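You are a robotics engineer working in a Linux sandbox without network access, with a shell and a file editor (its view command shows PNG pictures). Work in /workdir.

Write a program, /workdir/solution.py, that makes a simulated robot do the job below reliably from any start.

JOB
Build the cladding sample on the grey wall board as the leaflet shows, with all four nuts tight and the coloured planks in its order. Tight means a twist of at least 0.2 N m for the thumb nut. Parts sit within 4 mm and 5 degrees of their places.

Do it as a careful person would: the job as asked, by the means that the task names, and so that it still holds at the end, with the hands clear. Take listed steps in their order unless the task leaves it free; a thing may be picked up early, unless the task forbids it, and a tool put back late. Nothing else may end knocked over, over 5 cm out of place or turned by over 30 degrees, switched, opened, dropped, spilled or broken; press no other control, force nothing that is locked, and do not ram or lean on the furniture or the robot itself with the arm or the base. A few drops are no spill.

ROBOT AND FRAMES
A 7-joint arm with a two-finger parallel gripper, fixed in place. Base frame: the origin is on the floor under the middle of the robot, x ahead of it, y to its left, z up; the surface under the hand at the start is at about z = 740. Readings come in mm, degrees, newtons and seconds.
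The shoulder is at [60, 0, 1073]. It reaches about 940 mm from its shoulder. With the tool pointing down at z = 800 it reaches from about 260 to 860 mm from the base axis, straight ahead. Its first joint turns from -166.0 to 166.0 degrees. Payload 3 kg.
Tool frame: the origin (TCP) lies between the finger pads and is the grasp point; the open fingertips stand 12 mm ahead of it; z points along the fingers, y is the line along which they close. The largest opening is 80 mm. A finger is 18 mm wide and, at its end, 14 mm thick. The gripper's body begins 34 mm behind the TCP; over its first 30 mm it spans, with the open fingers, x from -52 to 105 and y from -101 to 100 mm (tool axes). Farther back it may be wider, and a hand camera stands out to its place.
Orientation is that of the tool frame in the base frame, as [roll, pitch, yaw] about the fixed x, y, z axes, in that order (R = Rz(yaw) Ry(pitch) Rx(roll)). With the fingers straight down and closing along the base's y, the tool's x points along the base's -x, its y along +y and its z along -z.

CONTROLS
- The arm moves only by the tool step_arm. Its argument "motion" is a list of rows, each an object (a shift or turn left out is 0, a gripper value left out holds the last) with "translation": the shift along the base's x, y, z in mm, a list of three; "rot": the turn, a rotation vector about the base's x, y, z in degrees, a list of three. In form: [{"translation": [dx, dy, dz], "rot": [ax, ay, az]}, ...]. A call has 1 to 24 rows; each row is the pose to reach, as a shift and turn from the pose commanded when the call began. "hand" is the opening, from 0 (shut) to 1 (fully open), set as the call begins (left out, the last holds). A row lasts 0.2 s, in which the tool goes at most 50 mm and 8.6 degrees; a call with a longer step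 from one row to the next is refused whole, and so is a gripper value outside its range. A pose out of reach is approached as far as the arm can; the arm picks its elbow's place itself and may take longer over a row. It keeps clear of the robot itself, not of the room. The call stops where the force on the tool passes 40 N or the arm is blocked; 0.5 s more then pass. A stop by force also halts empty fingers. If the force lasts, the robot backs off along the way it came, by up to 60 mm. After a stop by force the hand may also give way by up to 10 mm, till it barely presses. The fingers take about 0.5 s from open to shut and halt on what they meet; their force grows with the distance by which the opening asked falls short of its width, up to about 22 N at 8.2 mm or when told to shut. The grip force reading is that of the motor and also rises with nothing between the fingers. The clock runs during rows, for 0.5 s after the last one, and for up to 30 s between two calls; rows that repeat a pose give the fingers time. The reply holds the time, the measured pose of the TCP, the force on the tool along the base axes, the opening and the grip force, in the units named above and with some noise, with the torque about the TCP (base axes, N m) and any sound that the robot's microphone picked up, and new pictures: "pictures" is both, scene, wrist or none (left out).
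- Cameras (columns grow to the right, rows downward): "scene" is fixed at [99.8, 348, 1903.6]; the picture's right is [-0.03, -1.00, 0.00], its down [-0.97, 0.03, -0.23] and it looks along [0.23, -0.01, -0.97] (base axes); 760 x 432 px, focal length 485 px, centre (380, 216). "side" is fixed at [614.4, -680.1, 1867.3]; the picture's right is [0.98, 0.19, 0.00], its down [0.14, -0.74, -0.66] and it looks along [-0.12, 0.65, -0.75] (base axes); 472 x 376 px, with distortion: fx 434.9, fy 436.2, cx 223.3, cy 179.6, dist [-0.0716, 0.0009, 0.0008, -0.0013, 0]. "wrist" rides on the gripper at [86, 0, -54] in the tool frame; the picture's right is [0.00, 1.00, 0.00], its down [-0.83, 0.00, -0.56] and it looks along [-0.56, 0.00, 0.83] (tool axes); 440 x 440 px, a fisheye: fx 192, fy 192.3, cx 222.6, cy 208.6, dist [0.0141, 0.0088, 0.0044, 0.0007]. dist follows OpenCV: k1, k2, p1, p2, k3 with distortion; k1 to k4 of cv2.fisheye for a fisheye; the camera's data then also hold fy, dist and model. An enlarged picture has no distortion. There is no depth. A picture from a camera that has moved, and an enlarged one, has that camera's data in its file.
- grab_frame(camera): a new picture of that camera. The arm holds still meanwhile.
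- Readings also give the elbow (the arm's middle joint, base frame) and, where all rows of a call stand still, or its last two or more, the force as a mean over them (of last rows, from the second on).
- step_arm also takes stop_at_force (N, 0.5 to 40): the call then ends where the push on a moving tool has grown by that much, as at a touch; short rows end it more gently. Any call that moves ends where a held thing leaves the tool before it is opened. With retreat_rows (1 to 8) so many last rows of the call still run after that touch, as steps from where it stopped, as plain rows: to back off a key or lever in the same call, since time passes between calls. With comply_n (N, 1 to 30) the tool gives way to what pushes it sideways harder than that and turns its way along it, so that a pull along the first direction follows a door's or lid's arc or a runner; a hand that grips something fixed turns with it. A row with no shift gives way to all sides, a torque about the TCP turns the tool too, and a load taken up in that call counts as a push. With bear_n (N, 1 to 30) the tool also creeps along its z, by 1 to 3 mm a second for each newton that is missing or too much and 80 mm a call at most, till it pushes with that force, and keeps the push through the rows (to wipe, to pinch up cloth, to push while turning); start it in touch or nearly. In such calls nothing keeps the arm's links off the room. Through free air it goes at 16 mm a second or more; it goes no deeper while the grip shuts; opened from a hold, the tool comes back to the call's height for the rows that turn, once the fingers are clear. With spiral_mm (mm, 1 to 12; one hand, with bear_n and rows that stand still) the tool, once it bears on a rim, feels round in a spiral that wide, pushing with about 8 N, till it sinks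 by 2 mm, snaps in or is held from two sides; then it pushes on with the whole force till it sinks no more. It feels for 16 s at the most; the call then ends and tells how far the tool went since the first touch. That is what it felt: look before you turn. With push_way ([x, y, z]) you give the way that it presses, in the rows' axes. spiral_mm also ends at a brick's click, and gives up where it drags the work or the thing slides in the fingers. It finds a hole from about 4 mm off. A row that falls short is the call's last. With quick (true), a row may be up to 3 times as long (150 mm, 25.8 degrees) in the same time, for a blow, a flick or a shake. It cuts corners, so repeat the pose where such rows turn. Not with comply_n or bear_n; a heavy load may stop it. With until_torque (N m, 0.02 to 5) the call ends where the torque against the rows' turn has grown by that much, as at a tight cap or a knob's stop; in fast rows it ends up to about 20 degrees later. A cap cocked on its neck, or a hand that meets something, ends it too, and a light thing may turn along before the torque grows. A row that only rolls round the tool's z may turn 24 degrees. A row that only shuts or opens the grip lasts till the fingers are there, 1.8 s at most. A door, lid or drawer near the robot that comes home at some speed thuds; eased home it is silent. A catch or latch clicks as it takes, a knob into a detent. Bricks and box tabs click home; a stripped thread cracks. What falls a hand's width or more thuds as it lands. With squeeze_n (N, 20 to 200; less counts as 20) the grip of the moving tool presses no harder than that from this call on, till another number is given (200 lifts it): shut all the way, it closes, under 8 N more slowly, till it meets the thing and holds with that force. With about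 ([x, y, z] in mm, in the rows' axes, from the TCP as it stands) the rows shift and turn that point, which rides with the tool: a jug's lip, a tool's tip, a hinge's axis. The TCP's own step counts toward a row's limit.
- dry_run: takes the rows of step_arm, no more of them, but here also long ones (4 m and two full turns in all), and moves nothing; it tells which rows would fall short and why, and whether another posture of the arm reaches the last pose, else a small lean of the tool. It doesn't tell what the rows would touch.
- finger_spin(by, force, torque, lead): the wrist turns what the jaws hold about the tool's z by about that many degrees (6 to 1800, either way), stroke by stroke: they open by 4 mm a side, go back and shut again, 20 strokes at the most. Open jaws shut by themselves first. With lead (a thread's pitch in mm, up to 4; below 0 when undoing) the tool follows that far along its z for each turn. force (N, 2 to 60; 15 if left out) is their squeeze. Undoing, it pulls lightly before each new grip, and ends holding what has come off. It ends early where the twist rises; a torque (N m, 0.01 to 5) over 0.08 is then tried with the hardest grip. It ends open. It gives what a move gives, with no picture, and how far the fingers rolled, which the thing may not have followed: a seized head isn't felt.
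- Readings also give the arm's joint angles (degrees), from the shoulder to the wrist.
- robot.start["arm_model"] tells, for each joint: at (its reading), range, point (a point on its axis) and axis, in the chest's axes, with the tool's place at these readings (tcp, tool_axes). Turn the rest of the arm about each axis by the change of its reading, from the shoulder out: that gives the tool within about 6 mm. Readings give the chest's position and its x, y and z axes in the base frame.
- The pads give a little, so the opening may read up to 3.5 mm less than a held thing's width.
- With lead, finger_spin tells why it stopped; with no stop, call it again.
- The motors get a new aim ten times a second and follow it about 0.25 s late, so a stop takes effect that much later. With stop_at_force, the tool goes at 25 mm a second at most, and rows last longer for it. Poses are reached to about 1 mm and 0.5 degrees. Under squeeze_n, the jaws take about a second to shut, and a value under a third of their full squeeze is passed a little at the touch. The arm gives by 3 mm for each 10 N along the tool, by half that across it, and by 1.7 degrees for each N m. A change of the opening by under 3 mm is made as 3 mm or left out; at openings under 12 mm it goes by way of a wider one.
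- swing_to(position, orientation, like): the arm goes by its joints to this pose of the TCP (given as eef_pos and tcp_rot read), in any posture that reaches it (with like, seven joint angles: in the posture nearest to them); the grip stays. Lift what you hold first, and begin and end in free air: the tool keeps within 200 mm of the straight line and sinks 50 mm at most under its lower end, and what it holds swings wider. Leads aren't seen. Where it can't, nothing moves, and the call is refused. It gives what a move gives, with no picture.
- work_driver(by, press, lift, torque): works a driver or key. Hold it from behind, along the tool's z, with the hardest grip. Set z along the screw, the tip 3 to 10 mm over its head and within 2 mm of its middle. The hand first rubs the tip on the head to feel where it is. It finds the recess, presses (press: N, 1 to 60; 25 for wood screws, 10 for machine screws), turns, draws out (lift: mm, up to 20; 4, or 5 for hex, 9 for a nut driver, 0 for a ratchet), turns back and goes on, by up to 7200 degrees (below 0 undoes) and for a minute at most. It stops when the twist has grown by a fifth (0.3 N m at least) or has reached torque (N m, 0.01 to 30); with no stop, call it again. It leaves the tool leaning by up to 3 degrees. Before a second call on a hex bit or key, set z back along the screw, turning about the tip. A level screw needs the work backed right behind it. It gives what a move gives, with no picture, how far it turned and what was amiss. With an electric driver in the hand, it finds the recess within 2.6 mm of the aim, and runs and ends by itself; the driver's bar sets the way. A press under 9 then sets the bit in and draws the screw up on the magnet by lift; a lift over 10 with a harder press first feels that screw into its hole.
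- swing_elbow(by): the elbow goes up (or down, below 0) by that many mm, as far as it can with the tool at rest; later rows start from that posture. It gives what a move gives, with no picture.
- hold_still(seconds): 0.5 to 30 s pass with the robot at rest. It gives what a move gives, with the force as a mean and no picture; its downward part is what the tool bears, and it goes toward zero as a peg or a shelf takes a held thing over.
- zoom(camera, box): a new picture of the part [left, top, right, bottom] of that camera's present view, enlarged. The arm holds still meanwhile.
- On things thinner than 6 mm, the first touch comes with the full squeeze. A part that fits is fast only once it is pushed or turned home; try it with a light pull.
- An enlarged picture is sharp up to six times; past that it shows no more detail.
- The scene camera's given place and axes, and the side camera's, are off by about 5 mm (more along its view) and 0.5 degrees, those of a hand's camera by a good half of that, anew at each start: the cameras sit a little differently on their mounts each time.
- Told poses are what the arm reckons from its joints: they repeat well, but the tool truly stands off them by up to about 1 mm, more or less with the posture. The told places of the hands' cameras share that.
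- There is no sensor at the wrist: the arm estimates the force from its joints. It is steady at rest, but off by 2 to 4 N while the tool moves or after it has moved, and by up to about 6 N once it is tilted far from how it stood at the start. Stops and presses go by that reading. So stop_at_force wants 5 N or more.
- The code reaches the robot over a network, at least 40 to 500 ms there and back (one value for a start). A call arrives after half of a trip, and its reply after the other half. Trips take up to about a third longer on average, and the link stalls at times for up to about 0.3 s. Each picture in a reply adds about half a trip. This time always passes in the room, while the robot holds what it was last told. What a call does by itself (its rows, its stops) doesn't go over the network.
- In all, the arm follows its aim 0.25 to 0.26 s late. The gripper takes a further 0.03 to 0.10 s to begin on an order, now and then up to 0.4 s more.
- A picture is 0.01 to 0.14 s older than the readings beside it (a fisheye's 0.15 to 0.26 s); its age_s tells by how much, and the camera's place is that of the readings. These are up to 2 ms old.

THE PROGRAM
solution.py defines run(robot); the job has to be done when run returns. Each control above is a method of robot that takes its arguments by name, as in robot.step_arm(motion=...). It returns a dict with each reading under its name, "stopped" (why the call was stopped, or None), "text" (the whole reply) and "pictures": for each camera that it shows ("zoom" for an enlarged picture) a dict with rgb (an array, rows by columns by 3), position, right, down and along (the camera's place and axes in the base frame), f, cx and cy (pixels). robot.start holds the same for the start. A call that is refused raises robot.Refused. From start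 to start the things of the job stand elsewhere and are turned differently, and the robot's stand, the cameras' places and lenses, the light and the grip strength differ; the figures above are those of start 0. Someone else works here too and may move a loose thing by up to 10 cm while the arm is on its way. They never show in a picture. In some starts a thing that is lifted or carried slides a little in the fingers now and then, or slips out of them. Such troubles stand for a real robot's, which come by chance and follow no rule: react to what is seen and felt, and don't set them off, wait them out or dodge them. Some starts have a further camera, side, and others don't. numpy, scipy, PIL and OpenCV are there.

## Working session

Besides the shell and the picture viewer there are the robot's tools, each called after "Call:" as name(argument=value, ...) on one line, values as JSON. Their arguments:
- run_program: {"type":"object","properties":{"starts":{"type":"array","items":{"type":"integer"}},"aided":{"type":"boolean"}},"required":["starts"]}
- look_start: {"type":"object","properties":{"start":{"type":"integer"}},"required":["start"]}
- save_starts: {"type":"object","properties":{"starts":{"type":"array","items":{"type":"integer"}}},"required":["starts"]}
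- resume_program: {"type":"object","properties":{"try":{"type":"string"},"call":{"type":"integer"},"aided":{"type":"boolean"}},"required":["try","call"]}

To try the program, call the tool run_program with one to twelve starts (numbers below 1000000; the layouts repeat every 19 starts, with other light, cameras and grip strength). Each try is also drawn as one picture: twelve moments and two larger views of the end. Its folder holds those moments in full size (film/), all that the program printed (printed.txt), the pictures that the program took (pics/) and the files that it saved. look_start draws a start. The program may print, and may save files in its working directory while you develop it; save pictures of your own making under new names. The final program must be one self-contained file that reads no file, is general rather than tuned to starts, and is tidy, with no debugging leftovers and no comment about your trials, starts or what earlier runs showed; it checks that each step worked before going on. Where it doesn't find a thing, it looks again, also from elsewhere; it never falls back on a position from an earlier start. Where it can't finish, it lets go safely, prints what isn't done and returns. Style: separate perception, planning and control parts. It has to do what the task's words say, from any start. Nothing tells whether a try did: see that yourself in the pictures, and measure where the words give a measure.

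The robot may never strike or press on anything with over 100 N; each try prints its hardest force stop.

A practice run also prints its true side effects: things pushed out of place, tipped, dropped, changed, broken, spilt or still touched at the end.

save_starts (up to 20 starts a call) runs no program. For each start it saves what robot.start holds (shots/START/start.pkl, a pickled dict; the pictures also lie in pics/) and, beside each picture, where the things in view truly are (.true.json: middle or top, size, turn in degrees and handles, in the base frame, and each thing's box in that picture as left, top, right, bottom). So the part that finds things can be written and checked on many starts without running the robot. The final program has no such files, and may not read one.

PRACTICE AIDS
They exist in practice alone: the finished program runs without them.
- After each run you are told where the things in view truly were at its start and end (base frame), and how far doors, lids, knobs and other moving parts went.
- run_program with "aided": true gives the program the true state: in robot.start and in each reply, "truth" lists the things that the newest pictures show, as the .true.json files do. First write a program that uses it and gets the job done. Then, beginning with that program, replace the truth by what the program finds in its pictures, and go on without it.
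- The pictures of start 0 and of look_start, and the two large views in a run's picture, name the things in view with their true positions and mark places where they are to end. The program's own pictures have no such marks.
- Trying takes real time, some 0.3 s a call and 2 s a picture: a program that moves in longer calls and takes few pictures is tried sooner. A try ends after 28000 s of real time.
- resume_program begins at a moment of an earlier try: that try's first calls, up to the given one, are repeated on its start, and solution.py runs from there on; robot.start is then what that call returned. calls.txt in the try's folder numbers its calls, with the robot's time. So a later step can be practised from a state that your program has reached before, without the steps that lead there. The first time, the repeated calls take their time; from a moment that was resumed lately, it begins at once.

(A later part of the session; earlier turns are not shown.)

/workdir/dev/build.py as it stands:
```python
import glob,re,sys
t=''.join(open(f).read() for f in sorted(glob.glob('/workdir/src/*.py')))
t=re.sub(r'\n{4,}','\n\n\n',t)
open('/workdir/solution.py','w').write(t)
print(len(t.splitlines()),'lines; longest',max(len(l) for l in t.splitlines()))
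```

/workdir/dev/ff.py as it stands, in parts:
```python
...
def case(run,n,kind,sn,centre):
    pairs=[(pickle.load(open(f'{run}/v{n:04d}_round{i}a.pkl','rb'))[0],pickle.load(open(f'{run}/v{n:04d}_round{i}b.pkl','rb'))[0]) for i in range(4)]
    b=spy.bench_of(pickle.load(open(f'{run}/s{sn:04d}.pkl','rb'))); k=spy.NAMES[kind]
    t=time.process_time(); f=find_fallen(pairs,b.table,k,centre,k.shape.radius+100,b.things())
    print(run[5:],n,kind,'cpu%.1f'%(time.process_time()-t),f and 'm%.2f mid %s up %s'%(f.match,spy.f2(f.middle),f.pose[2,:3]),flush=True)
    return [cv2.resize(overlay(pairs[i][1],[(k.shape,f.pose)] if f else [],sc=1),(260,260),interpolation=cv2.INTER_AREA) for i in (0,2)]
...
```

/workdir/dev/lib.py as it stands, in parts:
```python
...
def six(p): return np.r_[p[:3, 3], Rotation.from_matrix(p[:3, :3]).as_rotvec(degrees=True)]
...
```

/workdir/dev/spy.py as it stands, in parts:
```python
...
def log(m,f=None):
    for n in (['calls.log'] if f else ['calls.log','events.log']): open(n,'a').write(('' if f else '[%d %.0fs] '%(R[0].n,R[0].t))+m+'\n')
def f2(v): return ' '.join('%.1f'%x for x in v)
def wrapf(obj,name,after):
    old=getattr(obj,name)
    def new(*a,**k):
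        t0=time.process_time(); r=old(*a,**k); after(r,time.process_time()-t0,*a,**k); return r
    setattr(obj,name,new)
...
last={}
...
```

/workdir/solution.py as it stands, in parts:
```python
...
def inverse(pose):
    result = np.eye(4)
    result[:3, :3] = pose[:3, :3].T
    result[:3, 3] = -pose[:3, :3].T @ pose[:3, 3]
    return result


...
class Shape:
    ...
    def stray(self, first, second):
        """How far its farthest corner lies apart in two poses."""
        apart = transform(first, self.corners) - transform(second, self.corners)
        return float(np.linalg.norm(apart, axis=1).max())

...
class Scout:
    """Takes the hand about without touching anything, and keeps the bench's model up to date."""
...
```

```bash
cd /workdir; cat dev/spy.py; cat dev/use.sh; sed -n 1,165p src/40_arm.py
```

```text
"""dev wrapper: logs calls, fits and states"""
import lib, traceback
from lib import *
class Rob:
    def __init__(s,r,n=0): s.r=r; s.n=n; s.start=r.start; s.Refused=r.Refused; s.t=r.start['time']
    def __getattr__(s,name):
        f=getattr(s.r,name)
        def g(**k):
            s.n+=1; rep=f(**k); s.t=rep.get('time',s.t)
            if name not in('zoom','grab_frame'):
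                o={a:(round(b,2) if isinstance(b,float) else b) for a,b in k.items() if a!='motion'}
                log(' .%d %s %d %s p%s w%.1f g%.0f F%s T%.2f q%s %s %s'%(s.n,'' if name=='step_arm' else name,len(k.get('motion',[])),o or '',rep['eef_pos'],rep['gripper_width'],rep['gripper_force'],rep['contact_force'],rep['torque'][2],[round(q) for q in rep['joint angles']],rep['stopped'] and rep['stopped'][:70] or '',rep.get('sound') or ''),f='calls.log')
            return rep
        return g
R=[None]; CARRIES={}; DROPS={}
def log(m,f=None):
    for n in (['calls.log'] if f else ['calls.log','events.log']): open(n,'a').write(('' if f else '[%d %.0fs] '%(R[0].n,R[0].t))+m+'\n')
def f2(v): return ' '.join('%.1f'%x for x in v)
def wrapf(obj,name,after):
    old=getattr(obj,name)
    def new(*a,**k):
        t0=time.process_time(); r=old(*a,**k); after(r,time.process_time()-t0,*a,**k); return r
    setattr(obj,name,new)
def tilt(t): return np.degrees(np.arccos(-t[2,2]))*np.sign(t[2,0])
last={}
def keep(tag,view,items):
    import copy
    n='v%04d_%s'%(R[0].n,tag); cv2.imwrite(n+'.jpg',overlay(view,items,sc=1,text=n)[:,:,::-1],[1,92])
    v=copy.copy(view); v._responses={}; v.__dict__.pop('levels',None); pickle.dump((v,[(getattr(i[0],'members',None) and 'G' or [k.name for k in KIT+[WALL_BOARD] if k.shape is i[0]][0],i[1]) for i in items]),open(n+'.pkl','wb'))
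def state(job):
    b=job.scout.bench; a=job.arm; P=lambda p:p and (p.kind.name,p.pose,p.match,p.detail)
    return dict(table=(b.table.pose,b.table.half,b.table.walls),board=b.board,leaflet=b.leaflet,loose=[P(p) for p in b.loose],fitted=[P(p) for p in b.fitted],order=[k.name for k in job.order],arm=(None,a.mount,a.offset,a.aim,P(a.held)),mislaid=[P(p) for p in b.mislaid],vanished=[P(p) for p in b.vanished])
NAMES={k.name:k for k in KIT}
def bench_of(D):
    P=lambda t:Part(NAMES[t[0]],*t[1:])
    return Bench(Table(*D['table']),D['board'],D['leaflet'],[P(t) for t in D['loose']],[P(t) for t in D['fitted']],[P(t) for t in D.get('mislaid',[])],[P(t) for t in D.get('vanished',[])])
def restore(job,D):
    a=job.arm; old,a.mount,a.offset,a.aim,h=D['arm']
    if old is not None: a.aim=a.aim@inverse(a.offset); a.offset=np.eye(4)
    if a.aim is None: a.aim=a.pose@a.offset
    a.pose=a.pose@a.offset; a.held=h and Part(NAMES[h[0]],*h[1:])
    job.bench=job.scout.bench=bench_of(D); job.order=[NAMES[n] for n in D['order']]; job.handler=Handler(job.scout)
def install():
    def m(r,dt,b,kind,*a):
        if r is None: log('plan none'); return
        if not r.part.stands and not isinstance(r,Drag): log('rescue roll%.0f lay incl%.0f roll%.0f up[%s]'%(np.degrees(np.arcsin(r.grip.tool[2,1])),np.degrees(np.arccos(np.clip(-(r.target@inverse(r.grip.held))[2,2],-1,1))),np.degrees(np.arcsin((r.target@inverse(r.grip.held))[2,1])),f2(10*r.target[2,:3])))
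        log('plan %s %s c%.1f tilt%.0f tw%.0f s%.2f w%.0f p%.1f at %s %s cpu%.1f'%(r.part.kind.name,'DRAG' if isinstance(r,Drag) else 'table' if r.seat is None else 'seat',r.cost,tilt(r.grip.tool),twist_of(r.grip.tool),strain([r.grip.tool])[0],r.grip.width,r.grip.play,f2(xyzw(r.part.pose)),f2(r.slide) if isinstance(r,Drag) else f2(xyzw(r.target)),dt))
    wrapf(lib,'plan_move',m)
    def h(r,dt,view,held,*_):
        log('inhand %s d[%s] sup%.2f n%d cpu%.1f'%(held.kind.name,f2(six(shift(*-held.middle)@r.pose@inverse(held.pose)@shift(*held.middle))),r.support,r.count,dt)); keep('hand',view,[(held.kind.shape,view.tool@r.pose)])
    wrapf(lib,'locate_in_hand',h)
    def fp(r,dt,views,shape,pose,*a,**k): last['fit']=r; last['pose']=pose; last['view']=views[0]; last['shape']=shape
    wrapf(lib,'fit_pose',fp)
    def rf(r,dt,view,kind,pose,*a):
        if sys._getframe(2).f_code.co_name=='inspect': log('close %s d[%s] sup%.2f n%d'%(kind.name,f2(xyzw(inverse(pose)@r.pose)),r.support,r.count)); keep('close',view,[(kind.shape,r.pose)])
    wrapf(lib,'refine',rf)
    def sb(r,dt,s,view,screens):
        f=last['fit']; log('board d[%s] sup%.2f n%d cpu%.1f'%(f2(xyzw(inverse(last['pose'])@f.pose)),f.support,f.count,dt))
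        if f.support<.55: keep('board',view,[(last['shape'],f.pose)])
    wrapf(Scout,'sight_board',sb)
    def mb(r,dt,s,parts,*a):
        log('onboard '+'; '.join('%s d[%s] z%.1f sup%.2f n%d'%(p.kind.name,f2(six(inverse(p.pose)@f.pose)),f.pose[2,3],f.support,f.count) for p,f in zip(parts,r))); keep('on',last['view'],[(last['shape'],last['fit'].pose)])
    wrapf(Scout,'measure_on_board',mb)
    def ti(r,dt,b,view): log('take_in cpu%.1f missing %s'%(dt,[k.name for k in b.missing()])); keep('all',view,[(p.kind.shape,p.pose) for p in b.loose])
    wrapf(Bench,'take_in',ti)
    def fe(r,dt,a,target,*_): log('feel %s off[%s] w%.1f'%(r,f2((a.pose-target)[:3,3]),a.width))
    wrapf(Arm,'feel',fe)
    def lr(r,dt,s,point):
        log('round at %s'%f2(point))
    wrapf(Scout,'look_round',lr)
    def ff(r,dt,pairs,table,kind,*a):
        it=[(kind.shape,r.pose)] if r else []
        for i,(a,b) in enumerate(pairs): keep('round%da'%i,a,[]); keep('round%db'%i,b,it)
        log('FOUND %s %s cpu%.1f'%(kind.name,r and 'm%.2f mid[%s] up[%s] stands %s'%(r.match,f2(r.middle),f2(10*r.pose[2,:3]),r.stands),dt))
    wrapf(lib,'find_fallen',ff)
    def sw(r,dt,a,pose,part=1.0): log('swing %.2f off %.1f/%.1f q%s'%(part,distance(a.pose,pose),angle_between(a.pose,pose),np.round(a.joints)),f='calls.log')
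    wrapf(Arm,'swing_to',sw)
    def br(r,dt,d,t): log('bears %s yawleft%.0f z%.1f'%(r,wrap(tool_yaw(d.arm.aim)-d.last),d.arm.pose[2,3]))
    wrapf(NutDriver,'_bears',br)
    def sf(r,dt,d,t): log('firm %.2f %s turned%.0f'%(t,r,wrap(d.first-tool_yaw(d.arm.pose),90)))
    wrapf(NutDriver,'_stands_firm',sf)
    gu=Job.give_up
    def give(job,e): log('GIVEUP '+''.join(traceback.format_exception(e))); gu(job,e)
    Job.give_up=give
    co=Handler._carry_over
    def carry(h,target,height):
        a=h.arm; k=a.held.kind.name.split()[-1]; CARRIES[k]=CARRIES.get(k,0)+1; inj=DROPS.get((k,CARRIES[k]))
        if inj:
            frac,up,roll,xr=(*inj,0)[:4]; tool=clear_above(target@inverse(a.held.pose),a.hand,h.bench.obstacles(),height)
            c=plan_route(a.aim,tool,a.hand,h.bench.obstacles(),h.bench.hub); ps=[p for s,e in zip([a.aim]+c,c) for p in between(s,e,30.)]
            a.follow(ps[:max(1,int(frac*len(ps)))])
            if up: a.travel([raised(a.aim,up)])
            if roll: a.travel([a.aim@turn('y',roll)])
            if xr: a.travel([a.aim@turn('x',xr)])
            part=a.held_at(a.aim); log('INJECT drop '+k); a.set_opening(min(80,a.width+14)); a.set_opening(0.0)
            raise Mislaid('the %s slipped (injected)'%k,part)
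        return co(h,target,height)
    Handler._carry_over=carry
    old=Job._advance
    def adv(job,kind):
        pickle.dump(state(job),open('s%04d.pkl'%R[0].n,'wb')); log('ADVANCE '+kind.name); return old(job,kind)
    Job._advance=adv
    old2=Job._recover
    def rec(job,s):
        pickle.dump(dict(state(job),setback=(str(s),isinstance(s,Mislaid) and (s.part.kind.name,s.part.pose))),open('s%04d.pkl'%R[0].n,'wb')); log('SETBACK '+str(s)+(' at '+f2(six(s.part.pose)) if isinstance(s,Mislaid) else '')); return old2(job,s)
    Job._recover=rec
def main(robot,resume=None,drops=None):
    install(); n=0
    if drops=='random':
        g=np.random.default_rng(int(abs(np.asarray(robot.start['pictures']['wrist']['rgb'],int).sum())))
        for k,ns in dict(pad=(1,4),bracket=(1,4),nut=(1,4),slab=(1,),rail=(1,),plank=(1,4)).items():
            for i in ns: DROPS[k,i]=(g.uniform(.2,1),g.choice([0,0,30]),0)
    elif drops=='hard':
        g=np.random.default_rng(int(abs(np.asarray(robot.start['pictures']['wrist']['rgb'],int).sum())))
        for k,ns in dict(nut=(2,),slab=(1,),rail=(1,),plank=(2,),bracket=(3,)).items():
            for i in ns: DROPS[k,i]=(g.uniform(.1,.9),40,g.choice([0,20]) if k in('nut','bracket') else 0,g.choice([-28,28,0]))
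    elif drops: DROPS.update(drops)
    if resume and robot.start['time']>1: n=int(resume[-8:-4])
    r=R[0]=Rob(robot,n); t0=time.time()
    try:
        if n:
            job=Job(r); D=pickle.load(open(resume,'rb')); restore(job,D)
            try:
                if D.get('setback'): m,p=D['setback']; job._recover(Mislaid(m,Part(NAMES[p[0]],p[1])) if p else Setback(m))
                job.build()
            except Exception as e: job.give_up(e)
        else: lib.run(r)
    except Exception as e:
        log(traceback.format_exc()); print('EXC',repr(e)[:200])
    print('calls',r.n,'real %.0f cpu %.0f'%(time.time()-t0,time.process_time()))
#!/bin/bash
# use.sh [runs/NNN_startX/s####.pkl|-] [drops expr]  -> dev wrapper as solution.py
if [ -n "$1" ] && [ "$1" != "-" ]; then r=",resume='/workdir/$1'"; fi
if [ -n "$2" ]; then d=",drops=$2"; fi
printf "import sys; sys.path.insert(0,'/workdir/dev')\nimport spy\ndef run(robot): spy.main(robot$r$d)\n" > /workdir/solution.py


# ======================================================================================
# Control: the arm, the gripper and the cameras
# ======================================================================================

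ROWS_PER_CALL = 24
LEAST_SQUEEZE = 2.0
MOST_ROLL = 15.0


class Setback(Exception):
    """A step went wrong in a way that a fresh look and another try may mend."""


class Mislaid(Setback):
    """A part has come to lie somewhere near the given pose, in whatever way."""

    def __init__(self, message, part):
        super().__init__(message)
        self.part = part


class Arm:
    """Moves the tool, keeps the latest readings, and takes calibrated pictures. Its poses are
    those of the fingers, which stand off the told tool frame by the calibrated offset. The
    part that it holds, if any, is posed in the tool frame."""

    def __init__(self, robot):
        self.robot = robot
        self.offset = np.eye(4)
        self._read(robot.start)
        self.aim = self.pose
        self.held = None
        picture = robot.grab_frame(camera='wrist')['pictures']['wrist']
        self.lens = Lens(picture)
        self.mount = inverse(self.pose) @ told_camera(picture)

    def _read(self, reply):
        told = shift(*reply['eef_pos'])
        told[:3, :3] = Rotation.from_euler('xyz', reply['tcp_rot'], degrees=True).as_matrix()
        self.pose = told @ self.offset
        self.width, self.squeeze = reply['gripper_width'], reply['gripper_force']
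        self.joints = np.array(reply['joint angles'])
        self.torque = reply['torque'][2]
        return reply['stopped']

    def correct_camera(self, correction):
        self.mount = self.mount @ correction

    def correct_fingers(self, offset):
        self.offset, self.pose, self.aim = (p @ offset for p in (self.offset, self.pose, self.aim))
        self.mount = inverse(offset) @ self.mount

    @property
    def hand(self):
        return Hand(self.width, self.held)

    def held_at(self, tool):
        """The held part in the base frame, with the tool at this pose."""
        return Part(self.held.kind, tool @ self.held.pose)

    def follow(self, poses, opening=None, **options):
        """Goes through the poses, one per row. Gives the reason if it was stopped. A slip is
        noticed some two rows late."""
        if opening is not None:
            options['hand'] = float(np.clip(opening / FULL_OPENING, 0.0, 1.0))
        back = inverse(self.offset)
        for first in range(0, len(poses), ROWS_PER_CALL):
            chunk, width = poses[first:first + ROWS_PER_CALL], self.width
            path = [self.aim] + chunk
            rows = [{'translation': (pose @ back - self.aim @ back)[:3, 3].tolist(),
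                     'rot': rotation_between(self.aim, pose).tolist()} for pose in chunk]
            stopped = self._read(self.robot.step_arm(motion=rows, **options))
            if stopped and "row's line" in stopped:
                self.aim = nearest_on_path(path, self.pose)
            else:
                self.aim = self.pose if stopped or 'bear_n' in options else chunk[-1]
            if self.held and not self.bears_on(0.4 * width):
                reached = np.argmin([distance(pose, self.pose) for pose in path])
                part, self.held = self.held_at(path[max(0, reached - 2)]), None
                raise Mislaid(f'the {part.kind.name} slipped out of the fingers', part)
            if stopped:
                return stopped
        return None

    def bears_on(self, least_width):
        """Whether the fingers press on something. Foam gives by jerks, so a weak reading is taken again."""
        if self.squeeze < LEAST_SQUEEZE:
            self._read(self.robot.hold_still(seconds=1.0))
        return self.width > least_width and self.squeeze >= LEAST_SQUEEZE

    def move(self, target, step=40.0, **options):
        """A straight move, with at most step mm per row."""
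        return self.follow(between(self.aim, target, step), **options)

    def travel(self, corners, step=40.0, **options):
        """Goes through free air, pausing at each corner."""
        poses = [pose for start, end in zip([self.aim] + corners, corners)
                 for pose in between(start, end, step) + [end]]
        stopped = self.follow(poses, **options)
        self.trim(1.0 if distance(self.pose, self.aim) + angle_between(self.pose, self.aim) > 3.0 else 0.3)
        return stopped

    @property
    def is_contorted(self):
        return abs(self.joints[2]) > 70.0 or abs(self.joints[4]) > 80.0

    def ease(self):
        """Long moves roll the upper arm and swing the elbow aside. Undoes that in steps so small
        that the tool keeps its place."""
        lean, roll = np.abs(self.joints[1:3])
        if roll > MOST_ROLL and not self.is_contorted:
            for steps_left in range(int(roll * np.sqrt(lean) / 85.0) + 1, 0, -1):
                self.swing_to(self.aim, 1.0 / steps_left)
            self.trim()

    def swing_to(self, pose, part=1.0):
        """Goes to the pose by the joints, and by this part toward the posture with the elbow up."""
        told, (_, lean, _, elbow, _, wrist, _) = pose @ inverse(self.offset), self.joints
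        easy = bearing(told[:3, 3] - SHOULDER), lean, 0.0, elbow, 0.0, wrist, -twist_of(told)
        angles = Rotation.from_matrix(told[:3, :3]).as_euler('xyz', degrees=True)
        like = self.joints + part * (easy - self.joints)
        try:
            reply = self.robot.swing_to(position=told[:3, 3].tolist(), orientation=angles.tolist(),
                                        like=like.tolist())
        except self.robot.Refused:
            return
        stopped = self._read(reply)
        self.aim = self.pose if stopped else pose

    def trim(self, part=1.0):
        """Makes later moves allow for this part of what the tool stands off its aim by."""
        error = part * np.r_[(self.pose - self.aim)[:3, 3], rotation_between(self.aim, self.pose)]
        self.aim = moved_to(nudge(error) @ self.aim, self.aim[:3, 3] + error[:3])

    def settle(self, target):
        """Works off the last tenths of a mm by which the fingers stand to one side of the target."""
        across = target[:3, 1]
        for _ in range(5):
            error = (self.pose - target)[:3, 3] @ across
            if abs(error) < 0.2:
                return
            self.follow([shift(*-0.5 * error * across) @ self.aim])

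    def search_hole(self):
        """Bears down and feels round in a small spiral until the tool sinks."""
        self.follow([self.aim] * 3, bear_n=9.0, spiral_mm=2.5, push_way=[0.0, 0.0, -1.0])

    def feel(self, target, force, step=5.0):
        """A slow straight move that ends at a touch. As the force is only estimated, a touch
        counts when a second push gets no farther. Gives whether there was one."""
        for _ in range(6):
            before = self.pose
            if not self.move(target, step, stop_at_force=force):
                return False
            if distance(before, self.pose) < 1.5:
                break
        return True

    def set_opening(self, opening):
        self.held = None
        if self.follow([self.aim] * 3, opening):
            self.follow([self.aim] * 5, opening)
```

```bash
cd /workdir; python3 - <<'E'
s=open('dev/spy.py').read()
s=s.replace("""    def ti(r,dt,b,view)""","""    def ar(r,dt,s,p):
        log('ALLROUND %s d[%s] stray%.1f sup%.2f n%d boardsup%.2f cpu%.1f'%(p.kind.name,f2(six(inverse(p.pose)@r.pose)),p.kind.shape.stray(p.pose,r.pose),r.support,r.count,last['fit'].support,dt))
    wrapf(Scout,'measure_all_round',ar)
    def ti(r,dt,b,view)""")
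s=s.replace("""    elif drops: DROPS.update(drops)""","""    elif drops=='doubt':
        mob=Scout.measure_on_board
        def doubting(s,parts,freedom):
            fits=mob(s,parts,freedom)
            return [f._replace(support=.5) for f in fits] if freedom[0]==3.0 else fits
        Scout.measure_on_board=doubting
    elif drops: DROPS.update(drops)""")
open('dev/spy.py','w').write(s)
E
sed -i 's/b.things())/b.things(),[])/' dev/ff.py
python3 dev/build.py && python3 -m pyflakes solution.py; dev/use.sh - "'doubt'"; cat solution.py
```

```text
3003 lines; longest 110
import sys; sys.path.insert(0,'/workdir/dev')
import spy
def run(robot): spy.main(robot,drops='doubt')
python3.13: No module named pyflakes
```

Call:
run_program(starts=[109,23,37])

```text
start 109: the program ran to its end; ended at 1733 s after 964 calls; force stops 1, the hardest at 40 N; side effects: none; picture: runs/046_start109/film.png
truly, at the start (base frame, mm): wall board middle [392.0, 414.0, 767.0], turned -135.0 degrees; thermal pad middle [236.0, 617.0, 745.0], turned -39.0 degrees; wall bracket middle [-14.0, 506.0, 764.0], turned 158.0 degrees; thermal pad middle [91.0, 832.0, 745.0], turned -115.0 degrees; wall bracket middle [69.0, 580.0, 764.0], turned 33.0 degrees; thermal pad middle [267.0, 711.0, 745.0], turned -121.0 degrees; wall bracket middle [123.0, 656.0, 764.0], turned -151.0 degrees; thermal pad middle [206.0, 788.0, 745.0], turned 167.0 degrees; wall bracket middle [352.0, 795.0, 764.0], turned 16.0 degrees; insulation slab middle [676.0, 51.0, 760.0], turned 36.0 degrees; carrier rail middle [238.0, 491.0, 752.0], turned 41.0 degrees; carrier rail middle [493.0, 269.0, 752.0], turned 45.0 degrees; white plank middle [584.0, 203.0, 750.0], turned -49.0 degrees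; green plank middle [462.0, 75.0, 750.0], turned -37.0 degrees; red plank middle [672.0, 275.0, 750.0], turned -35.0 degrees; black plank middle [537.0, 139.0, 750.0], turned -44.0 degrees
truly, at the end (base frame, mm): wall board middle [392.0, 414.0, 767.0], turned -135.0 degrees; thermal pad middle [266.0, 414.0, 765.0], turned 45.0 degrees; wall bracket middle [275.0, 404.0, 794.0], turned 45.0 degrees; thermal pad middle [392.0, 288.0, 765.0], turned -135.0 degrees; wall bracket middle [402.0, 531.0, 794.0], turned 45.0 degrees; thermal pad middle [519.0, 415.0, 765.0], turned -135.0 degrees; wall bracket middle [-16.0, 671.0, 745.0], turned 61.0 degrees; thermal pad middle [393.0, 541.0, 765.0], turned 45.0 degrees; wall bracket middle [352.0, 795.0, 764.0], turned 16.0 degrees; insulation slab middle [676.0, 51.0, 760.0], turned 36.0 degrees; carrier rail middle [238.0, 491.0, 752.0], turned 41.0 degrees; carrier rail middle [493.0, 269.0, 752.0], turned 45.0 degrees; white plank middle [584.0, 203.0, 750.0], turned -49.0 degrees; green plank middle [462.0, 75.0, 750.0], turned -37.0 degrees; red plank middle [672.0, 275.0, 750.0], turned -35.0 degrees; black plank middle [537.0, 139.0, 750.0], turned -44.0 degrees
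The job is not done: a bracket could not be fitted. Not fitted: 2 x bracket, 4 x thumb nut, 1 x slab, 2 x rail, 1 x white plank, 1 x green plank, 1 x red plank, 1 x black plank.
calls 964 real 1869 cpu 227

start 23: the program ran to its end; ended at 1779 s after 1052 calls; force stops 0; side effects: none; picture: runs/046_start23/film.png
truly, at the start (base frame, mm): wall board middle [436.0, 406.0, 767.0], turned -42.0 degrees; thermal pad middle [164.0, 515.0, 745.0], turned 103.0 degrees; wall bracket middle [56.0, 511.0, 764.0], turned -125.0 degrees; thermal pad middle [244.0, 600.0, 745.0], turned 151.0 degrees; wall bracket middle [114.0, 682.0, 764.0], turned 44.0 degrees; thermal pad middle [316.0, 671.0, 745.0], turned 50.0 degrees; wall bracket middle [167.0, 783.0, 764.0], turned -112.0 degrees; thermal pad middle [213.0, 691.0, 745.0], turned 49.0 degrees; wall bracket middle [387.0, 813.0, 764.0], turned -145.0 degrees; insulation slab middle [732.0, 36.0, 760.0], turned -132.0 degrees; carrier rail middle [314.0, 553.0, 752.0], turned 48.0 degrees; carrier rail middle [554.0, 264.0, 752.0], turned 45.0 degrees; white plank middle [861.0, 352.0, 750.0], turned -35.0 degrees; green plank middle [529.0, 37.0, 750.0], turned -44.0 degrees; red plank middle [735.0, 276.0, 750.0], turned -64.0 degrees; black plank middle [671.0, 126.0, 750.0], turned -105.0 degrees
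truly, at the end (base frame, mm): wall board middle [435.0, 405.0, 767.0], turned -42.0 degrees; thermal pad middle [442.0, 279.0, 765.0], turned 138.0 degrees; wall bracket middle [318.0, 410.0, 794.0], turned 138.0 degrees; thermal pad middle [309.0, 400.0, 765.0], turned 138.0 degrees; wall bracket middle [420.0, 522.0, 794.0], turned -43.0 degrees; thermal pad middle [429.0, 532.0, 765.0], turned -43.0 degrees; wall bracket middle [451.0, 289.0, 794.0], turned 139.0 degrees; thermal pad middle [562.0, 411.0, 765.0], turned -42.0 degrees; wall bracket middle [553.0, 400.0, 794.0], turned -44.0 degrees; insulation slab middle [435.0, 405.0, 780.0], turned -42.0 degrees; carrier rail middle [404.0, 372.0, 822.0], turned 138.0 degrees; carrier rail middle [465.0, 439.0, 822.0], turned 138.0 degrees; white plank middle [361.0, 473.0, 830.0], turned -132.0 degrees; green plank middle [409.0, 428.0, 830.0], turned 48.0 degrees; red plank middle [458.0, 384.0, 830.0], turned -132.0 degrees; black plank middle [508.0, 340.0, 830.0], turned -132.0 degrees
calls 1052 real 3174 cpu 89

start 37: the program ran to its end; ended at 2009 s after 1156 calls; force stops 0; side effects: none; picture: runs/046_start37/film.png
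truly, at the start (base frame, mm): wall board middle [715.0, 2.0, 767.0], turned -88.0 degrees; thermal pad middle [614.0, 346.0, 745.0], turned 87.0 degrees; wall bracket middle [516.0, 297.0, 764.0], turned 138.0 degrees; thermal pad middle [622.0, 269.0, 745.0], turned -87.0 degrees; wall bracket middle [538.0, 443.0, 764.0], turned 33.0 degrees; thermal pad middle [771.0, 251.0, 745.0], turned -95.0 degrees; wall bracket middle [742.0, 442.0, 764.0], turned 62.0 degrees; thermal pad middle [867.0, 336.0, 745.0], turned 123.0 degrees; wall bracket middle [768.0, 334.0, 764.0], turned 90.0 degrees; insulation slab middle [581.0, -494.0, 760.0], turned 159.0 degrees; carrier rail middle [678.0, 183.0, 752.0], turned 0.0 degrees; carrier rail middle [671.0, -203.0, 752.0], turned -8.0 degrees; white plank middle [720.0, -324.0, 750.0], turned -91.0 degrees; green plank middle [523.0, -327.0, 750.0], turned -81.0 degrees; red plank middle [826.0, -344.0, 750.0], turned -88.0 degrees; black plank middle [625.0, -329.0, 750.0], turned -84.0 degrees
truly, at the end (base frame, mm): wall board middle [712.0, 2.0, 767.0], turned -88.0 degrees; thermal pad middle [798.0, 96.0, 765.0], turned -88.0 degrees; wall bracket middle [634.0, 90.0, 794.0], turned 92.0 degrees; thermal pad middle [627.0, -91.0, 765.0], turned 92.0 degrees; wall bracket middle [791.0, -85.0, 794.0], turned -90.0 degrees; thermal pad middle [805.0, -84.0, 765.0], turned -88.0 degrees; wall bracket middle [641.0, -90.0, 794.0], turned 93.0 degrees; thermal pad middle [620.0, 89.0, 765.0], turned 92.0 degrees; wall bracket middle [784.0, 95.0, 794.0], turned -88.0 degrees; insulation slab middle [712.0, 2.0, 780.0], turned -88.0 degrees; carrier rail middle [668.0, 0.0, 822.0], turned 93.0 degrees; carrier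 rail middle [758.0, 4.0, 822.0], turned 92.0 degrees; white plank middle [709.0, 102.0, 830.0], turned -177.0 degrees; green plank middle [711.0, 36.0, 830.0], turned 2.0 degrees; red plank middle [714.0, -30.0, 830.0], turned 3.0 degrees; black plank middle [716.0, -97.0, 830.0], turned 3.0 degrees
calls 1156 real 3093 cpu 105
```

```bash
cd /workdir; for s in 109 23 37; do echo == $s; grep -B1 ALLROUND runs/046_start$s/events.log | grep -v '^--' | grep -c ALLROUND; grep -E "ALLROUND" runs/046_start$s/events.log | cut -c1-130; done; grep -E "SETBACK|FOUND|plan |ADVANCE|GIVEUP" runs/046_start109/events.log | sed -n '10,110p' | cut -c1-170
```

```text
== 109
6
[85 154s] ALLROUND pad d[0.8 0.4 -0.8 0.1 -0.4 -0.1] stray1.3 sup0.86 n815 boardsup0.83 cpu0.3
[120 209s] ALLROUND pad d[-0.5 -0.3 -0.3 0.4 0.4 -0.4] stray1.1 sup0.87 n781 boardsup0.86 cpu0.3
[161 274s] ALLROUND pad d[0.7 0.5 -0.3 0.1 -0.5 -0.3] stray1.2 sup0.85 n815 boardsup0.93 cpu0.3
[208 358s] ALLROUND pad d[-0.7 -0.3 -0.6 -0.4 -0.1 0.2] stray1.2 sup0.88 n781 boardsup0.92 cpu0.4
[246 419s] ALLROUND bracket d[0.2 0.7 -0.3 0.7 -0.3 0.4] stray1.0 sup0.90 n1314 boardsup0.92 cpu0.4
[285 478s] ALLROUND bracket d[-0.0 0.6 -0.3 0.8 -0.2 0.2] stray1.0 sup0.86 n1228 boardsup0.87 cpu0.4
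== 23
19
[64 104s] ALLROUND pad d[-0.2 -0.5 -0.1 -0.5 -0.5 0.2] stray0.9 sup0.95 n815 boardsup0.95 cpu0.3
[97 157s] ALLROUND pad d[0.5 -0.5 0.3 -0.4 -0.3 -0.1] stray1.0 sup0.91 n756 boardsup0.94 cpu0.3
[133 211s] ALLROUND pad d[0.0 0.6 0.2 0.6 0.1 -0.6] stray1.0 sup0.92 n815 boardsup0.99 cpu0.3
[169 265s] ALLROUND pad d[-0.4 0.5 0.3 0.5 0.3 0.1] stray0.9 sup0.90 n756 boardsup0.97 cpu0.3
[203 315s] ALLROUND bracket d[-0.1 0.1 -0.0 0.1 0.2 -0.5] stray0.5 sup0.93 n1282 boardsup0.97 cpu0.4
[235 362s] ALLROUND bracket d[-0.2 0.2 0.3 -0.4 -0.1 -0.2] stray0.9 sup0.92 n1375 boardsup0.91 cpu0.4
[269 417s] ALLROUND bracket d[0.5 -0.0 0.2 -0.1 -0.2 -0.1] stray0.6 sup0.93 n1323 boardsup0.91 cpu0.4
[331 510s] ALLROUND bracket d[-0.2 0.4 0.3 -0.0 0.2 -0.2] stray0.6 sup0.94 n1286 boardsup0.91 cpu0.5
[761 1318s] ALLROUND slab d[0.1 0.7 -0.2 0.1 -0.1 0.2] stray1.2 sup0.99 n1682 boardsup0.91 cpu0.9
[794 1369s] ALLROUND rail d[0.6 0.2 -0.1 -0.1 -0.1 0.3] stray1.1 sup0.88 n3600 boardsup0.92 cpu1.0
[824 1417s] ALLROUND rail d[0.3 0.5 0.6 -0.3 -0.1 0.2] stray1.5 sup0.88 n3600 boardsup0.93 cpu1.5
[878 1504s] ALLROUND white plank d[0.4 0.4 -0.5 0.3 -0.0 0.1] stray0.9 sup0.99 n999 boardsup0.90 cpu1.4
[914 1560s] ALLROUND green plank d[0.8 -0.2 -0.5 -0.7 0.0 -0.0] stray1.2 sup0.96 n999 boardsup0.90 cpu1.6
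[947 1610s] ALLROUND red plank d[-0.1 -0.4 -0.6 -0.3 -0.1 -0.1] stray0.9 sup0.98 n1002 boardsup0.89 cpu1.6
[979 1661s] ALLROUND black plank d[0.5 0.2 -0.9 -0.0 0.1 0.3] stray1.4 sup0.97 n1003 boardsup0.80 cpu1.8
[995 1687s] ALLROUND white plank d[0.2 0.1 -0.1 0.4 0.0 -0.2] stray0.5 sup0.99 n1003 boardsup0.87 cpu1.8
[1014 1717s] ALLROUND green plank d[0.0 -0.8 -0.4 -0.1 -0.1 -0.0] stray1.0 sup0.97 n1000 boardsup0.84 cpu1.8
[1033 1747s] ALLROUND red plank d[0.1 1.5 -0.3 -0.0 -0.0 0.1] stray1.8 sup0.99 n1002 boardsup0.92 cpu1.8
[1051 1776s] ALLROUND black plank d[-0.1 0.3 -0.7 0.4 0.2 -0.1] stray1.1 sup0.98 n1001 boardsup0.90 cpu1.8
== 37
19
[96 167s] ALLROUND pad d[-0.5 0.6 0.0 0.3 1.4 0.0] stray1.0 sup0.90 n782 boardsup0.94 cpu0.3
[131 222s] ALLROUND pad d[-0.0 0.7 -0.3 0.4 1.4 0.2] stray1.3 sup0.89 n756 boardsup0.93 cpu0.3
[169 283s] ALLROUND pad d[0.2 -0.6 0.3 -0.2 -0.7 -0.5] stray1.0 sup0.90 n756 boardsup0.92 cpu0.3
[225 374s] ALLROUND pad d[0.5 -0.2 0.0 -0.5 -1.2 -0.1] stray0.9 sup0.94 n782 boardsup0.97 cpu0.3
[263 434s] ALLROUND bracket d[0.4 0.7 0.3 0.1 0.0 -0.2] stray1.0 sup0.88 n1337 boardsup0.92 cpu0.3
[299 488s] ALLROUND bracket d[-0.1 -0.2 0.0 -0.3 0.0 -0.1] stray0.3 sup0.87 n1377 boardsup0.91 cpu0.4
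[339 550s] ALLROUND bracket d[0.3 -0.1 0.3 -0.1 0.0 -0.5] stray0.8 sup0.85 n1286 boardsup0.88 cpu0.4
[437 715s] ALLROUND bracket d[0.3 0.2 0.2 -0.1 -0.1 -0.3] stray0.6 sup0.86 n1323 boardsup0.86 cpu0.5
[830 1482s] ALLROUND slab d[0.1 -0.2 0.3 -0.1 0.2 0.1] stray0.9 sup0.97 n1579 boardsup0.82 cpu0.8
[868 1542s] ALLROUND rail d[0.3 0.0 0.1 -0.4 0.1 -0.1] stray0.7 sup0.83 n3540 boardsup0.88 cpu1.3
[902 1597s] ALLROUND rail d[-0.6 0.2 0.1 -0.2 -0.1 0.3] stray1.2 sup0.81 n3543 boardsup0.87 cpu1.3
[936 1652s] ALLROUND white plank d[-0.1 0.5 -0.7 0.7 -0.1 -0.1] stray1.3 sup0.97 n1056 boardsup0.88 cpu1.7
[972 1710s] ALLROUND green plank d[-0.3 -0.2 -0.5 -1.4 0.0 -0.2] stray1.3 sup0.93 n1056 boardsup0.89 cpu1.7
[1024 1797s] ALLROUND red plank d[-0.2 0.1 -0.5 -1.5 0.1 0.2] stray1.5 sup0.94 n1052 boardsup0.90 cpu1.7
[1063 1860s] ALLROUND black plank d[0.1 0.0 -0.7 -1.5 -0.1 0.1] stray1.4 sup0.94 n1056 boardsup0.87 cpu1.8
[1088 1899s] ALLROUND white plank d[0.0 0.2 0.1 0.1 0.1 0.1] stray0.4 sup0.96 n1058 boardsup0.85 cpu1.8
[1110 1934s] ALLROUND green plank d[0.1 -0.6 -0.0 -1.0 -0.1 0.0] stray0.9 sup0.92 n1052 boardsup0.88 cpu1.9
[1132 1970s] ALLROUND red plank d[0.1 -1.2 -0.1 -0.3 0.2 -0.2] stray1.4 sup0.97 n1054 boardsup0.90 cpu1.8
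[1155 2005s] ALLROUND black plank d[0.1 -0.1 -0.4 -1.0 -0.3 -0.0] stray1.2 sup0.92 n1063 boardsup0.92 cpu1.9
[161 274s] ADVANCE pad
[161 274s] plan pad DRAG c5.2 tilt-22 tw48 s0.67 w0 p0.0 at 90.7 832.8 740.0 -115.0 52.0 -30.0 0.0 cpu2.5
[164 280s] plan pad DRAG c5.1 tilt-22 tw48 s0.65 w0 p0.0 at 90.9 831.8 740.0 -115.3 52.0 -30.0 0.0 cpu2.2
[173 300s] ADVANCE pad
[173 300s] plan pad seat c4.3 tilt12 tw159 s0.55 w58 p6.0 at 142.1 806.9 740.0 -116.5 391.3 288.1 760.0 -135.0 cpu0.0
[178 307s] plan pad seat c4.0 tilt12 tw159 s0.56 w58 p6.0 at 141.4 807.6 740.0 -116.4 391.3 288.1 760.0 -135.0 cpu0.0
[208 358s] ADVANCE bracket
[208 358s] plan bracket seat c1.1 tilt-0 tw151 s0.00 w40 p6.0 at -13.2 504.9 740.0 158.0 275.3 404.8 770.0 45.1 cpu0.3
[213 364s] plan bracket seat c0.3 tilt-0 tw151 s0.00 w40 p6.0 at -13.9 506.2 740.0 158.3 275.3 404.8 770.0 45.1 cpu0.3
[247 419s] ADVANCE bracket
[247 419s] plan bracket seat c0.8 tilt-0 tw35 s0.00 w40 p6.0 at 69.0 580.8 740.0 33.0 402.6 530.7 770.0 44.9 cpu0.2
[250 422s] plan bracket seat c0.3 tilt-0 tw35 s0.00 w40 p6.0 at 69.6 579.8 740.0 32.9 402.6 530.7 770.0 44.9 cpu0.2
[286 478s] ADVANCE bracket
[286 478s] plan bracket seat c1.0 tilt-0 tw33 s0.00 w40 p6.0 at 123.3 654.7 740.0 -151.1 382.0 296.6 770.0 -135.0 cpu0.1
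[289 482s] plan bracket seat c0.4 tilt-0 tw33 s0.00 w40 p6.0 at 123.4 655.5 740.0 -151.2 382.0 296.6 770.0 -135.0 cpu0.1
[296 494s] SETBACK the bracket slipped out of the fingers at 123.5 655.3 788.0 -0.0 -0.0 -151.3
[314 518s] FOUND bracket m0.93 mid[33.9 637.8 745.2] up[-0.0 -5.3 -8.5] stands False cpu6.3
[314 518s] ADVANCE bracket
[314 518s] plan bracket table c0.6 tilt-0 tw56 s0.00 w40 p5.0 at 45.2 631.2 765.9 59.3 38.2 621.8 766.2 59.3 cpu0.7
[316 531s] plan bracket table c0.6 tilt-0 tw56 s0.00 w40 p5.0 at 45.6 631.2 765.9 59.5 59.4 643.1 766.2 59.5 cpu0.5
[331 553s] SETBACK the bracket was left to settle at 59.8 642.9 765.7 -130.8 -74.5 21.6
[353 583s] FOUND bracket m0.94 mid[48.2 649.5 744.6] up[0.0 -5.3 -8.5] stands False cpu5.8
[353 583s] ADVANCE bracket
[353 583s] plan bracket table c5.7 tilt-16 tw-30 s0.00 w62 p8.9 at 59.4 642.8 765.4 59.4 65.4 621.5 774.7 39.5 cpu0.6
[357 599s] plan bracket table c5.7 tilt-16 tw-30 s0.00 w62 p8.9 at 59.0 642.9 765.4 59.2 65.5 621.4 774.7 39.3 cpu0.6
[363 616s] SETBACK the fingers did not get hold of the bracket at 59.0 642.9 765.4 -131.0 -74.4 21.1
[381 640s] FOUND bracket m0.92 mid[32.1 655.7 744.8] up[0.0 -5.3 -8.5] stands False cpu5.9
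[381 640s] ADVANCE bracket
[381 640s] plan bracket table c0.5 tilt-0 tw57 s0.00 w40 p5.0 at 43.4 649.1 765.5 59.9 59.5 643.2 766.3 59.9 cpu0.5
[383 651s] plan bracket table c0.5 tilt-0 tw57 s0.00 w40 p5.0 at 43.7 649.3 765.5 59.9 59.4 643.2 766.3 59.9 cpu0.5
[397 672s] SETBACK the bracket was left to settle at 60.1 643.0 765.9 -130.6 -75.2 21.6
[419 702s] FOUND bracket m0.91 mid[48.7 649.3 744.2] up[0.0 -5.3 -8.5] stands False cpu5.9
[419 702s] ADVANCE bracket
[419 702s] plan bracket table c6.0 tilt-16 tw-29 s0.00 w62 p8.6 at 59.9 642.8 765.0 60.1 65.2 621.7 774.6 40.2 cpu0.5
[423 718s] plan bracket table c6.0 tilt-16 tw-29 s0.00 w62 p8.6 at 59.8 643.3 765.0 59.8 65.3 621.6 774.6 39.9 cpu0.6
[429 735s] SETBACK the fingers did not get hold of the bracket at 59.8 643.3 765.0 -130.8 -75.2 21.4
[447 759s] FOUND bracket m0.93 mid[32.6 655.7 744.3] up[0.0 -5.3 -8.5] stands False cpu5.8
[447 759s] ADVANCE bracket
[447 759s] plan bracket table c5.8 tilt-10 tw149 s0.18 w62 p8.9 at 43.8 649.1 765.0 59.7 66.8 656.4 779.7 -160.2 cpu0.6
[451 770s] plan bracket table c5.8 tilt-10 tw149 s0.18 w62 p8.9 at 43.4 649.1 765.0 59.9 66.8 656.5 779.7 -160.1 cpu0.6
[457 788s] SETBACK the fingers did not get hold of the bracket at 43.4 649.1 765.0 -130.6 -75.3 21.5
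[479 820s] FOUND bracket m0.92 mid[18.5 665.4 744.6] up[0.0 -5.3 -8.5] stands False cpu6.6
[479 820s] ADVANCE bracket
[479 820s] plan bracket table c5.9 tilt-16 tw-32 s0.00 w62 p8.9 at 29.7 658.7 765.3 59.4 65.4 621.5 774.7 39.5 cpu0.6
[484 838s] plan bracket table c5.9 tilt-16 tw-33 s0.00 w62 p8.9 at 29.6 658.9 765.3 59.2 65.4 621.4 774.7 39.3 cpu0.6
[490 855s] SETBACK the fingers did not get hold of the bracket at 29.6 658.9 765.3 -130.9 -74.4 21.2
[508 879s] FOUND bracket m0.89 mid[2.5 671.9 743.7] up[-0.1 -5.3 -8.5] stands False cpu6.5
[508 879s] ADVANCE bracket
[508 879s] plan bracket table c6.3 tilt-10 tw147 s0.14 w62 p8.5 at 13.9 665.6 764.4 60.7 24.2 656.6 779.8 -159.5 cpu0.6
[510 889s] plan bracket table c6.3 tilt-10 tw147 s0.14 w62 p8.5 at 13.0 665.6 764.4 60.8 24.2 656.6 779.8 -159.4 cpu0.5
[516 906s] SETBACK the fingers did not get hold of the bracket at 13.0 665.6 764.4 -130.2 -76.2 22.4
[535 936s] FOUND bracket m0.92 mid[-11.6 680.8 744.8] up[0.0 -5.3 -8.5] stands False cpu6.3
[535 936s] ADVANCE bracket
[535 936s] plan bracket table c0.6 tilt-0 tw54 s0.00 w40 p5.0 at -0.2 674.3 765.5 60.7 -4.1 664.5 766.3 60.7 cpu0.5
[537 949s] plan bracket table c0.6 tilt-0 tw54 s0.00 w40 p5.0 at -0.1 674.5 765.5 60.5 -4.1 664.5 766.3 60.5 cpu0.5
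[551 970s] SETBACK the bracket was left to settle at -4.4 665.0 765.6 -130.0 -76.1 22.2
[573 1002s] FOUND bracket m0.91 mid[-16.3 671.1 744.9] up[0.0 -5.3 -8.5] stands False cpu6.3
[573 1002s] ADVANCE bracket
[573 1002s] plan bracket table c0.6 tilt-0 tw54 s0.00 w40 p5.0 at -4.9 664.8 765.6 61.1 -4.1 664.6 766.3 61.1 cpu0.5
[575 1016s] plan bracket table c0.6 tilt-0 tw54 s0.00 w40 p5.0 at -4.7 664.9 765.6 61.0 -4.1 664.6 766.3 61.0 cpu0.5
[590 1038s] SETBACK the bracket was left to settle at -4.5 664.4 765.7 -129.7 -76.4 22.2
[612 1070s] FOUND bracket m0.93 mid[-16.1 670.6 744.7] up[-0.0 -5.3 -8.5] stands False cpu6.5
[612 1070s] ADVANCE bracket
[612 1070s] plan bracket table c0.6 tilt-0 tw54 s0.00 w40 p5.0 at -4.7 664.3 765.5 61.1 -4.1 664.6 766.3 61.1 cpu0.5
[614 1084s] plan bracket table c0.6 tilt-0 tw54 s0.00 w40 p5.0 at -4.5 664.4 765.5 61.1 -4.1 664.6 766.3 61.1 cpu0.5
[628 1105s] SETBACK the bracket was left to settle at -3.8 665.3 765.6 -130.0 -76.5 22.4
[650 1138s] FOUND bracket m0.93 mid[-15.9 671.4 744.3] up[0.0 -5.3 -8.5] stands False cpu6.0
[650 1138s] ADVANCE bracket
[650 1138s] plan bracket table c5.9 tilt-10 tw146 s0.14 w62 p8.8 at -4.5 665.1 765.0 61.1 24.3 656.9 779.6 -158.7 cpu0.5
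[652 1147s] plan bracket table c5.9 tilt-10 tw146 s0.14 w62 p8.8 at -5.1 665.3 765.0 61.3 24.2 657.0 779.6 -158.6 cpu0.6
[658 1164s] SETBACK the fingers did not get hold of the bracket at -5.1 665.3 765.0 -129.7 -76.9 22.0
[680 1198s] FOUND bracket m0.93 mid[-30.1 679.8 745.0] up[0.0 -5.3 -8.5] stands False cpu5.6
[680 1198s] ADVANCE bracket
[680 1198s] plan bracket table c0.6 tilt-0 tw55 s0.00 w40 p5.0 at -18.6 673.4 765.7 61.3 -4.0 664.6 766.2 61.3 cpu0.4
[682 1210s] plan bracket table c0.6 tilt-0 tw55 s0.00 w40 p5.0 at -18.3 673.5 765.7 61.2 -4.0 664.6 766.2 61.2 cpu0.4
[696 1231s] SETBACK the bracket was left to settle at -4.5 664.5 765.7 -129.7 -76.5 21.6
[718 1264s] FOUND bracket m0.92 mid[-16.5 670.7 744.3] up[0.0 -5.3 -8.5] stands False cpu5.5
[718 1264s] ADVANCE bracket
[718 1264s] plan bracket table c5.8 tilt-10 tw147 s0.14 w62 p8.9 at -5.1 664.5 765.1 61.7 24.2 657.0 779.7 -158.3 cpu0.5
[720 1272s] plan bracket table c5.8 tilt-10 tw147 s0.14 w62 p8.9 at -5.3 664.6 765.1 61.7 24.2 657.1 779.7 -158.3 cpu0.5
[726 1289s] SETBACK the fingers did not get hold of the bracket at -5.3 664.6 765.1 -129.5 -77.4 22.3
[748 1324s] FOUND bracket m0.91 mid[-31.0 678.5 744.7] up[0.0 -5.4 -8.4] stands False cpu6.1
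[748 1324s] ADVANCE bracket
[748 1324s] plan bracket table c0.6 tilt-0 tw55 s0.00 w40 p5.0 at -19.4 672.2 765.4 61.4 -4.0 664.6 766.1 61.4 cpu0.4
[750 1338s] plan bracket table c0.6 tilt-0 tw55 s0.00 w40 p5.0 at -19.1 672.3 765.4 61.4 -4.0 664.6 766.1 61.4 cpu0.4
[764 1359s] SETBACK the bracket was left to settle at -4.0 665.3 765.6 -129.6 -77.1 22.0
[786 1391s] FOUND bracket m0.93 mid[-15.6 671.3 744.7] up[0.0 -5.3 -8.5] stands False cpu6.7
[786 1391s] ADVANCE bracket
[786 1391s] plan bracket table c0.6 tilt-0 tw55 s0.00 w40 p5.0 at -4.1 665.1 765.4 61.9 -4.0 664.8 766.3 61.9 cpu0.5
[788 1405s] plan bracket table c0.6 tilt-0 tw55 s0.00 w40 p5.0 at -4.0 665.1 765.4 61.8 -4.0 664.8 766.3 61.8 cpu0.5
[802 1426s] SETBACK the bracket was left to settle at -4.1 665.2 765.6 -129.3 -77.6 22.6
[824 1458s] FOUND bracket m0.93 mid[-15.9 671.2 744.9] up[0.0 -5.3 -8.5] stands False cpu7.0
[824 1458s] ADVANCE bracket
[824 1458s] plan bracket table c0.6 tilt-0 tw55 s0.00 w40 p5.0 at -4.4 665.1 765.6 62.0 -4.0 664.8 766.3 62.0 cpu0.5
[826 1472s] plan bracket table c0.6 tilt-0 tw55 s0.00 w40 p5.0 at -4.1 665.1 765.6 62.0 -4.0 664.8 766.3 62.0 cpu0.5
[840 1493s] SETBACK the bracket was left to settle at -3.8 665.3 765.6 -129.2 -77.5 22.4
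[862 1526s] FOUND bracket m0.93 mid[-15.6 671.3 744.6] up[0.0 -5.3 -8.5] stands False cpu7.5
[862 1526s] ADVANCE bracket
[862 1526s] plan bracket table c5.9 tilt-16 tw-33 s0.00 w62 p8.9 at -4.1 665.1 765.4 61.9 22.3 622.2 774.6 42.0 cpu0.6
[867 1544s] plan bracket table c5.9 tilt-16 tw-33 s0.00 w62 p8.9 at -4.4 665.3 765.4 61.7 22.4 622.2 774.6 41.8 cpu0.5
[873 1561s] SETBACK the fingers did not get hold of the bracket at -4.4 665.3 765.4 -129.5 -77.4 22.1
```

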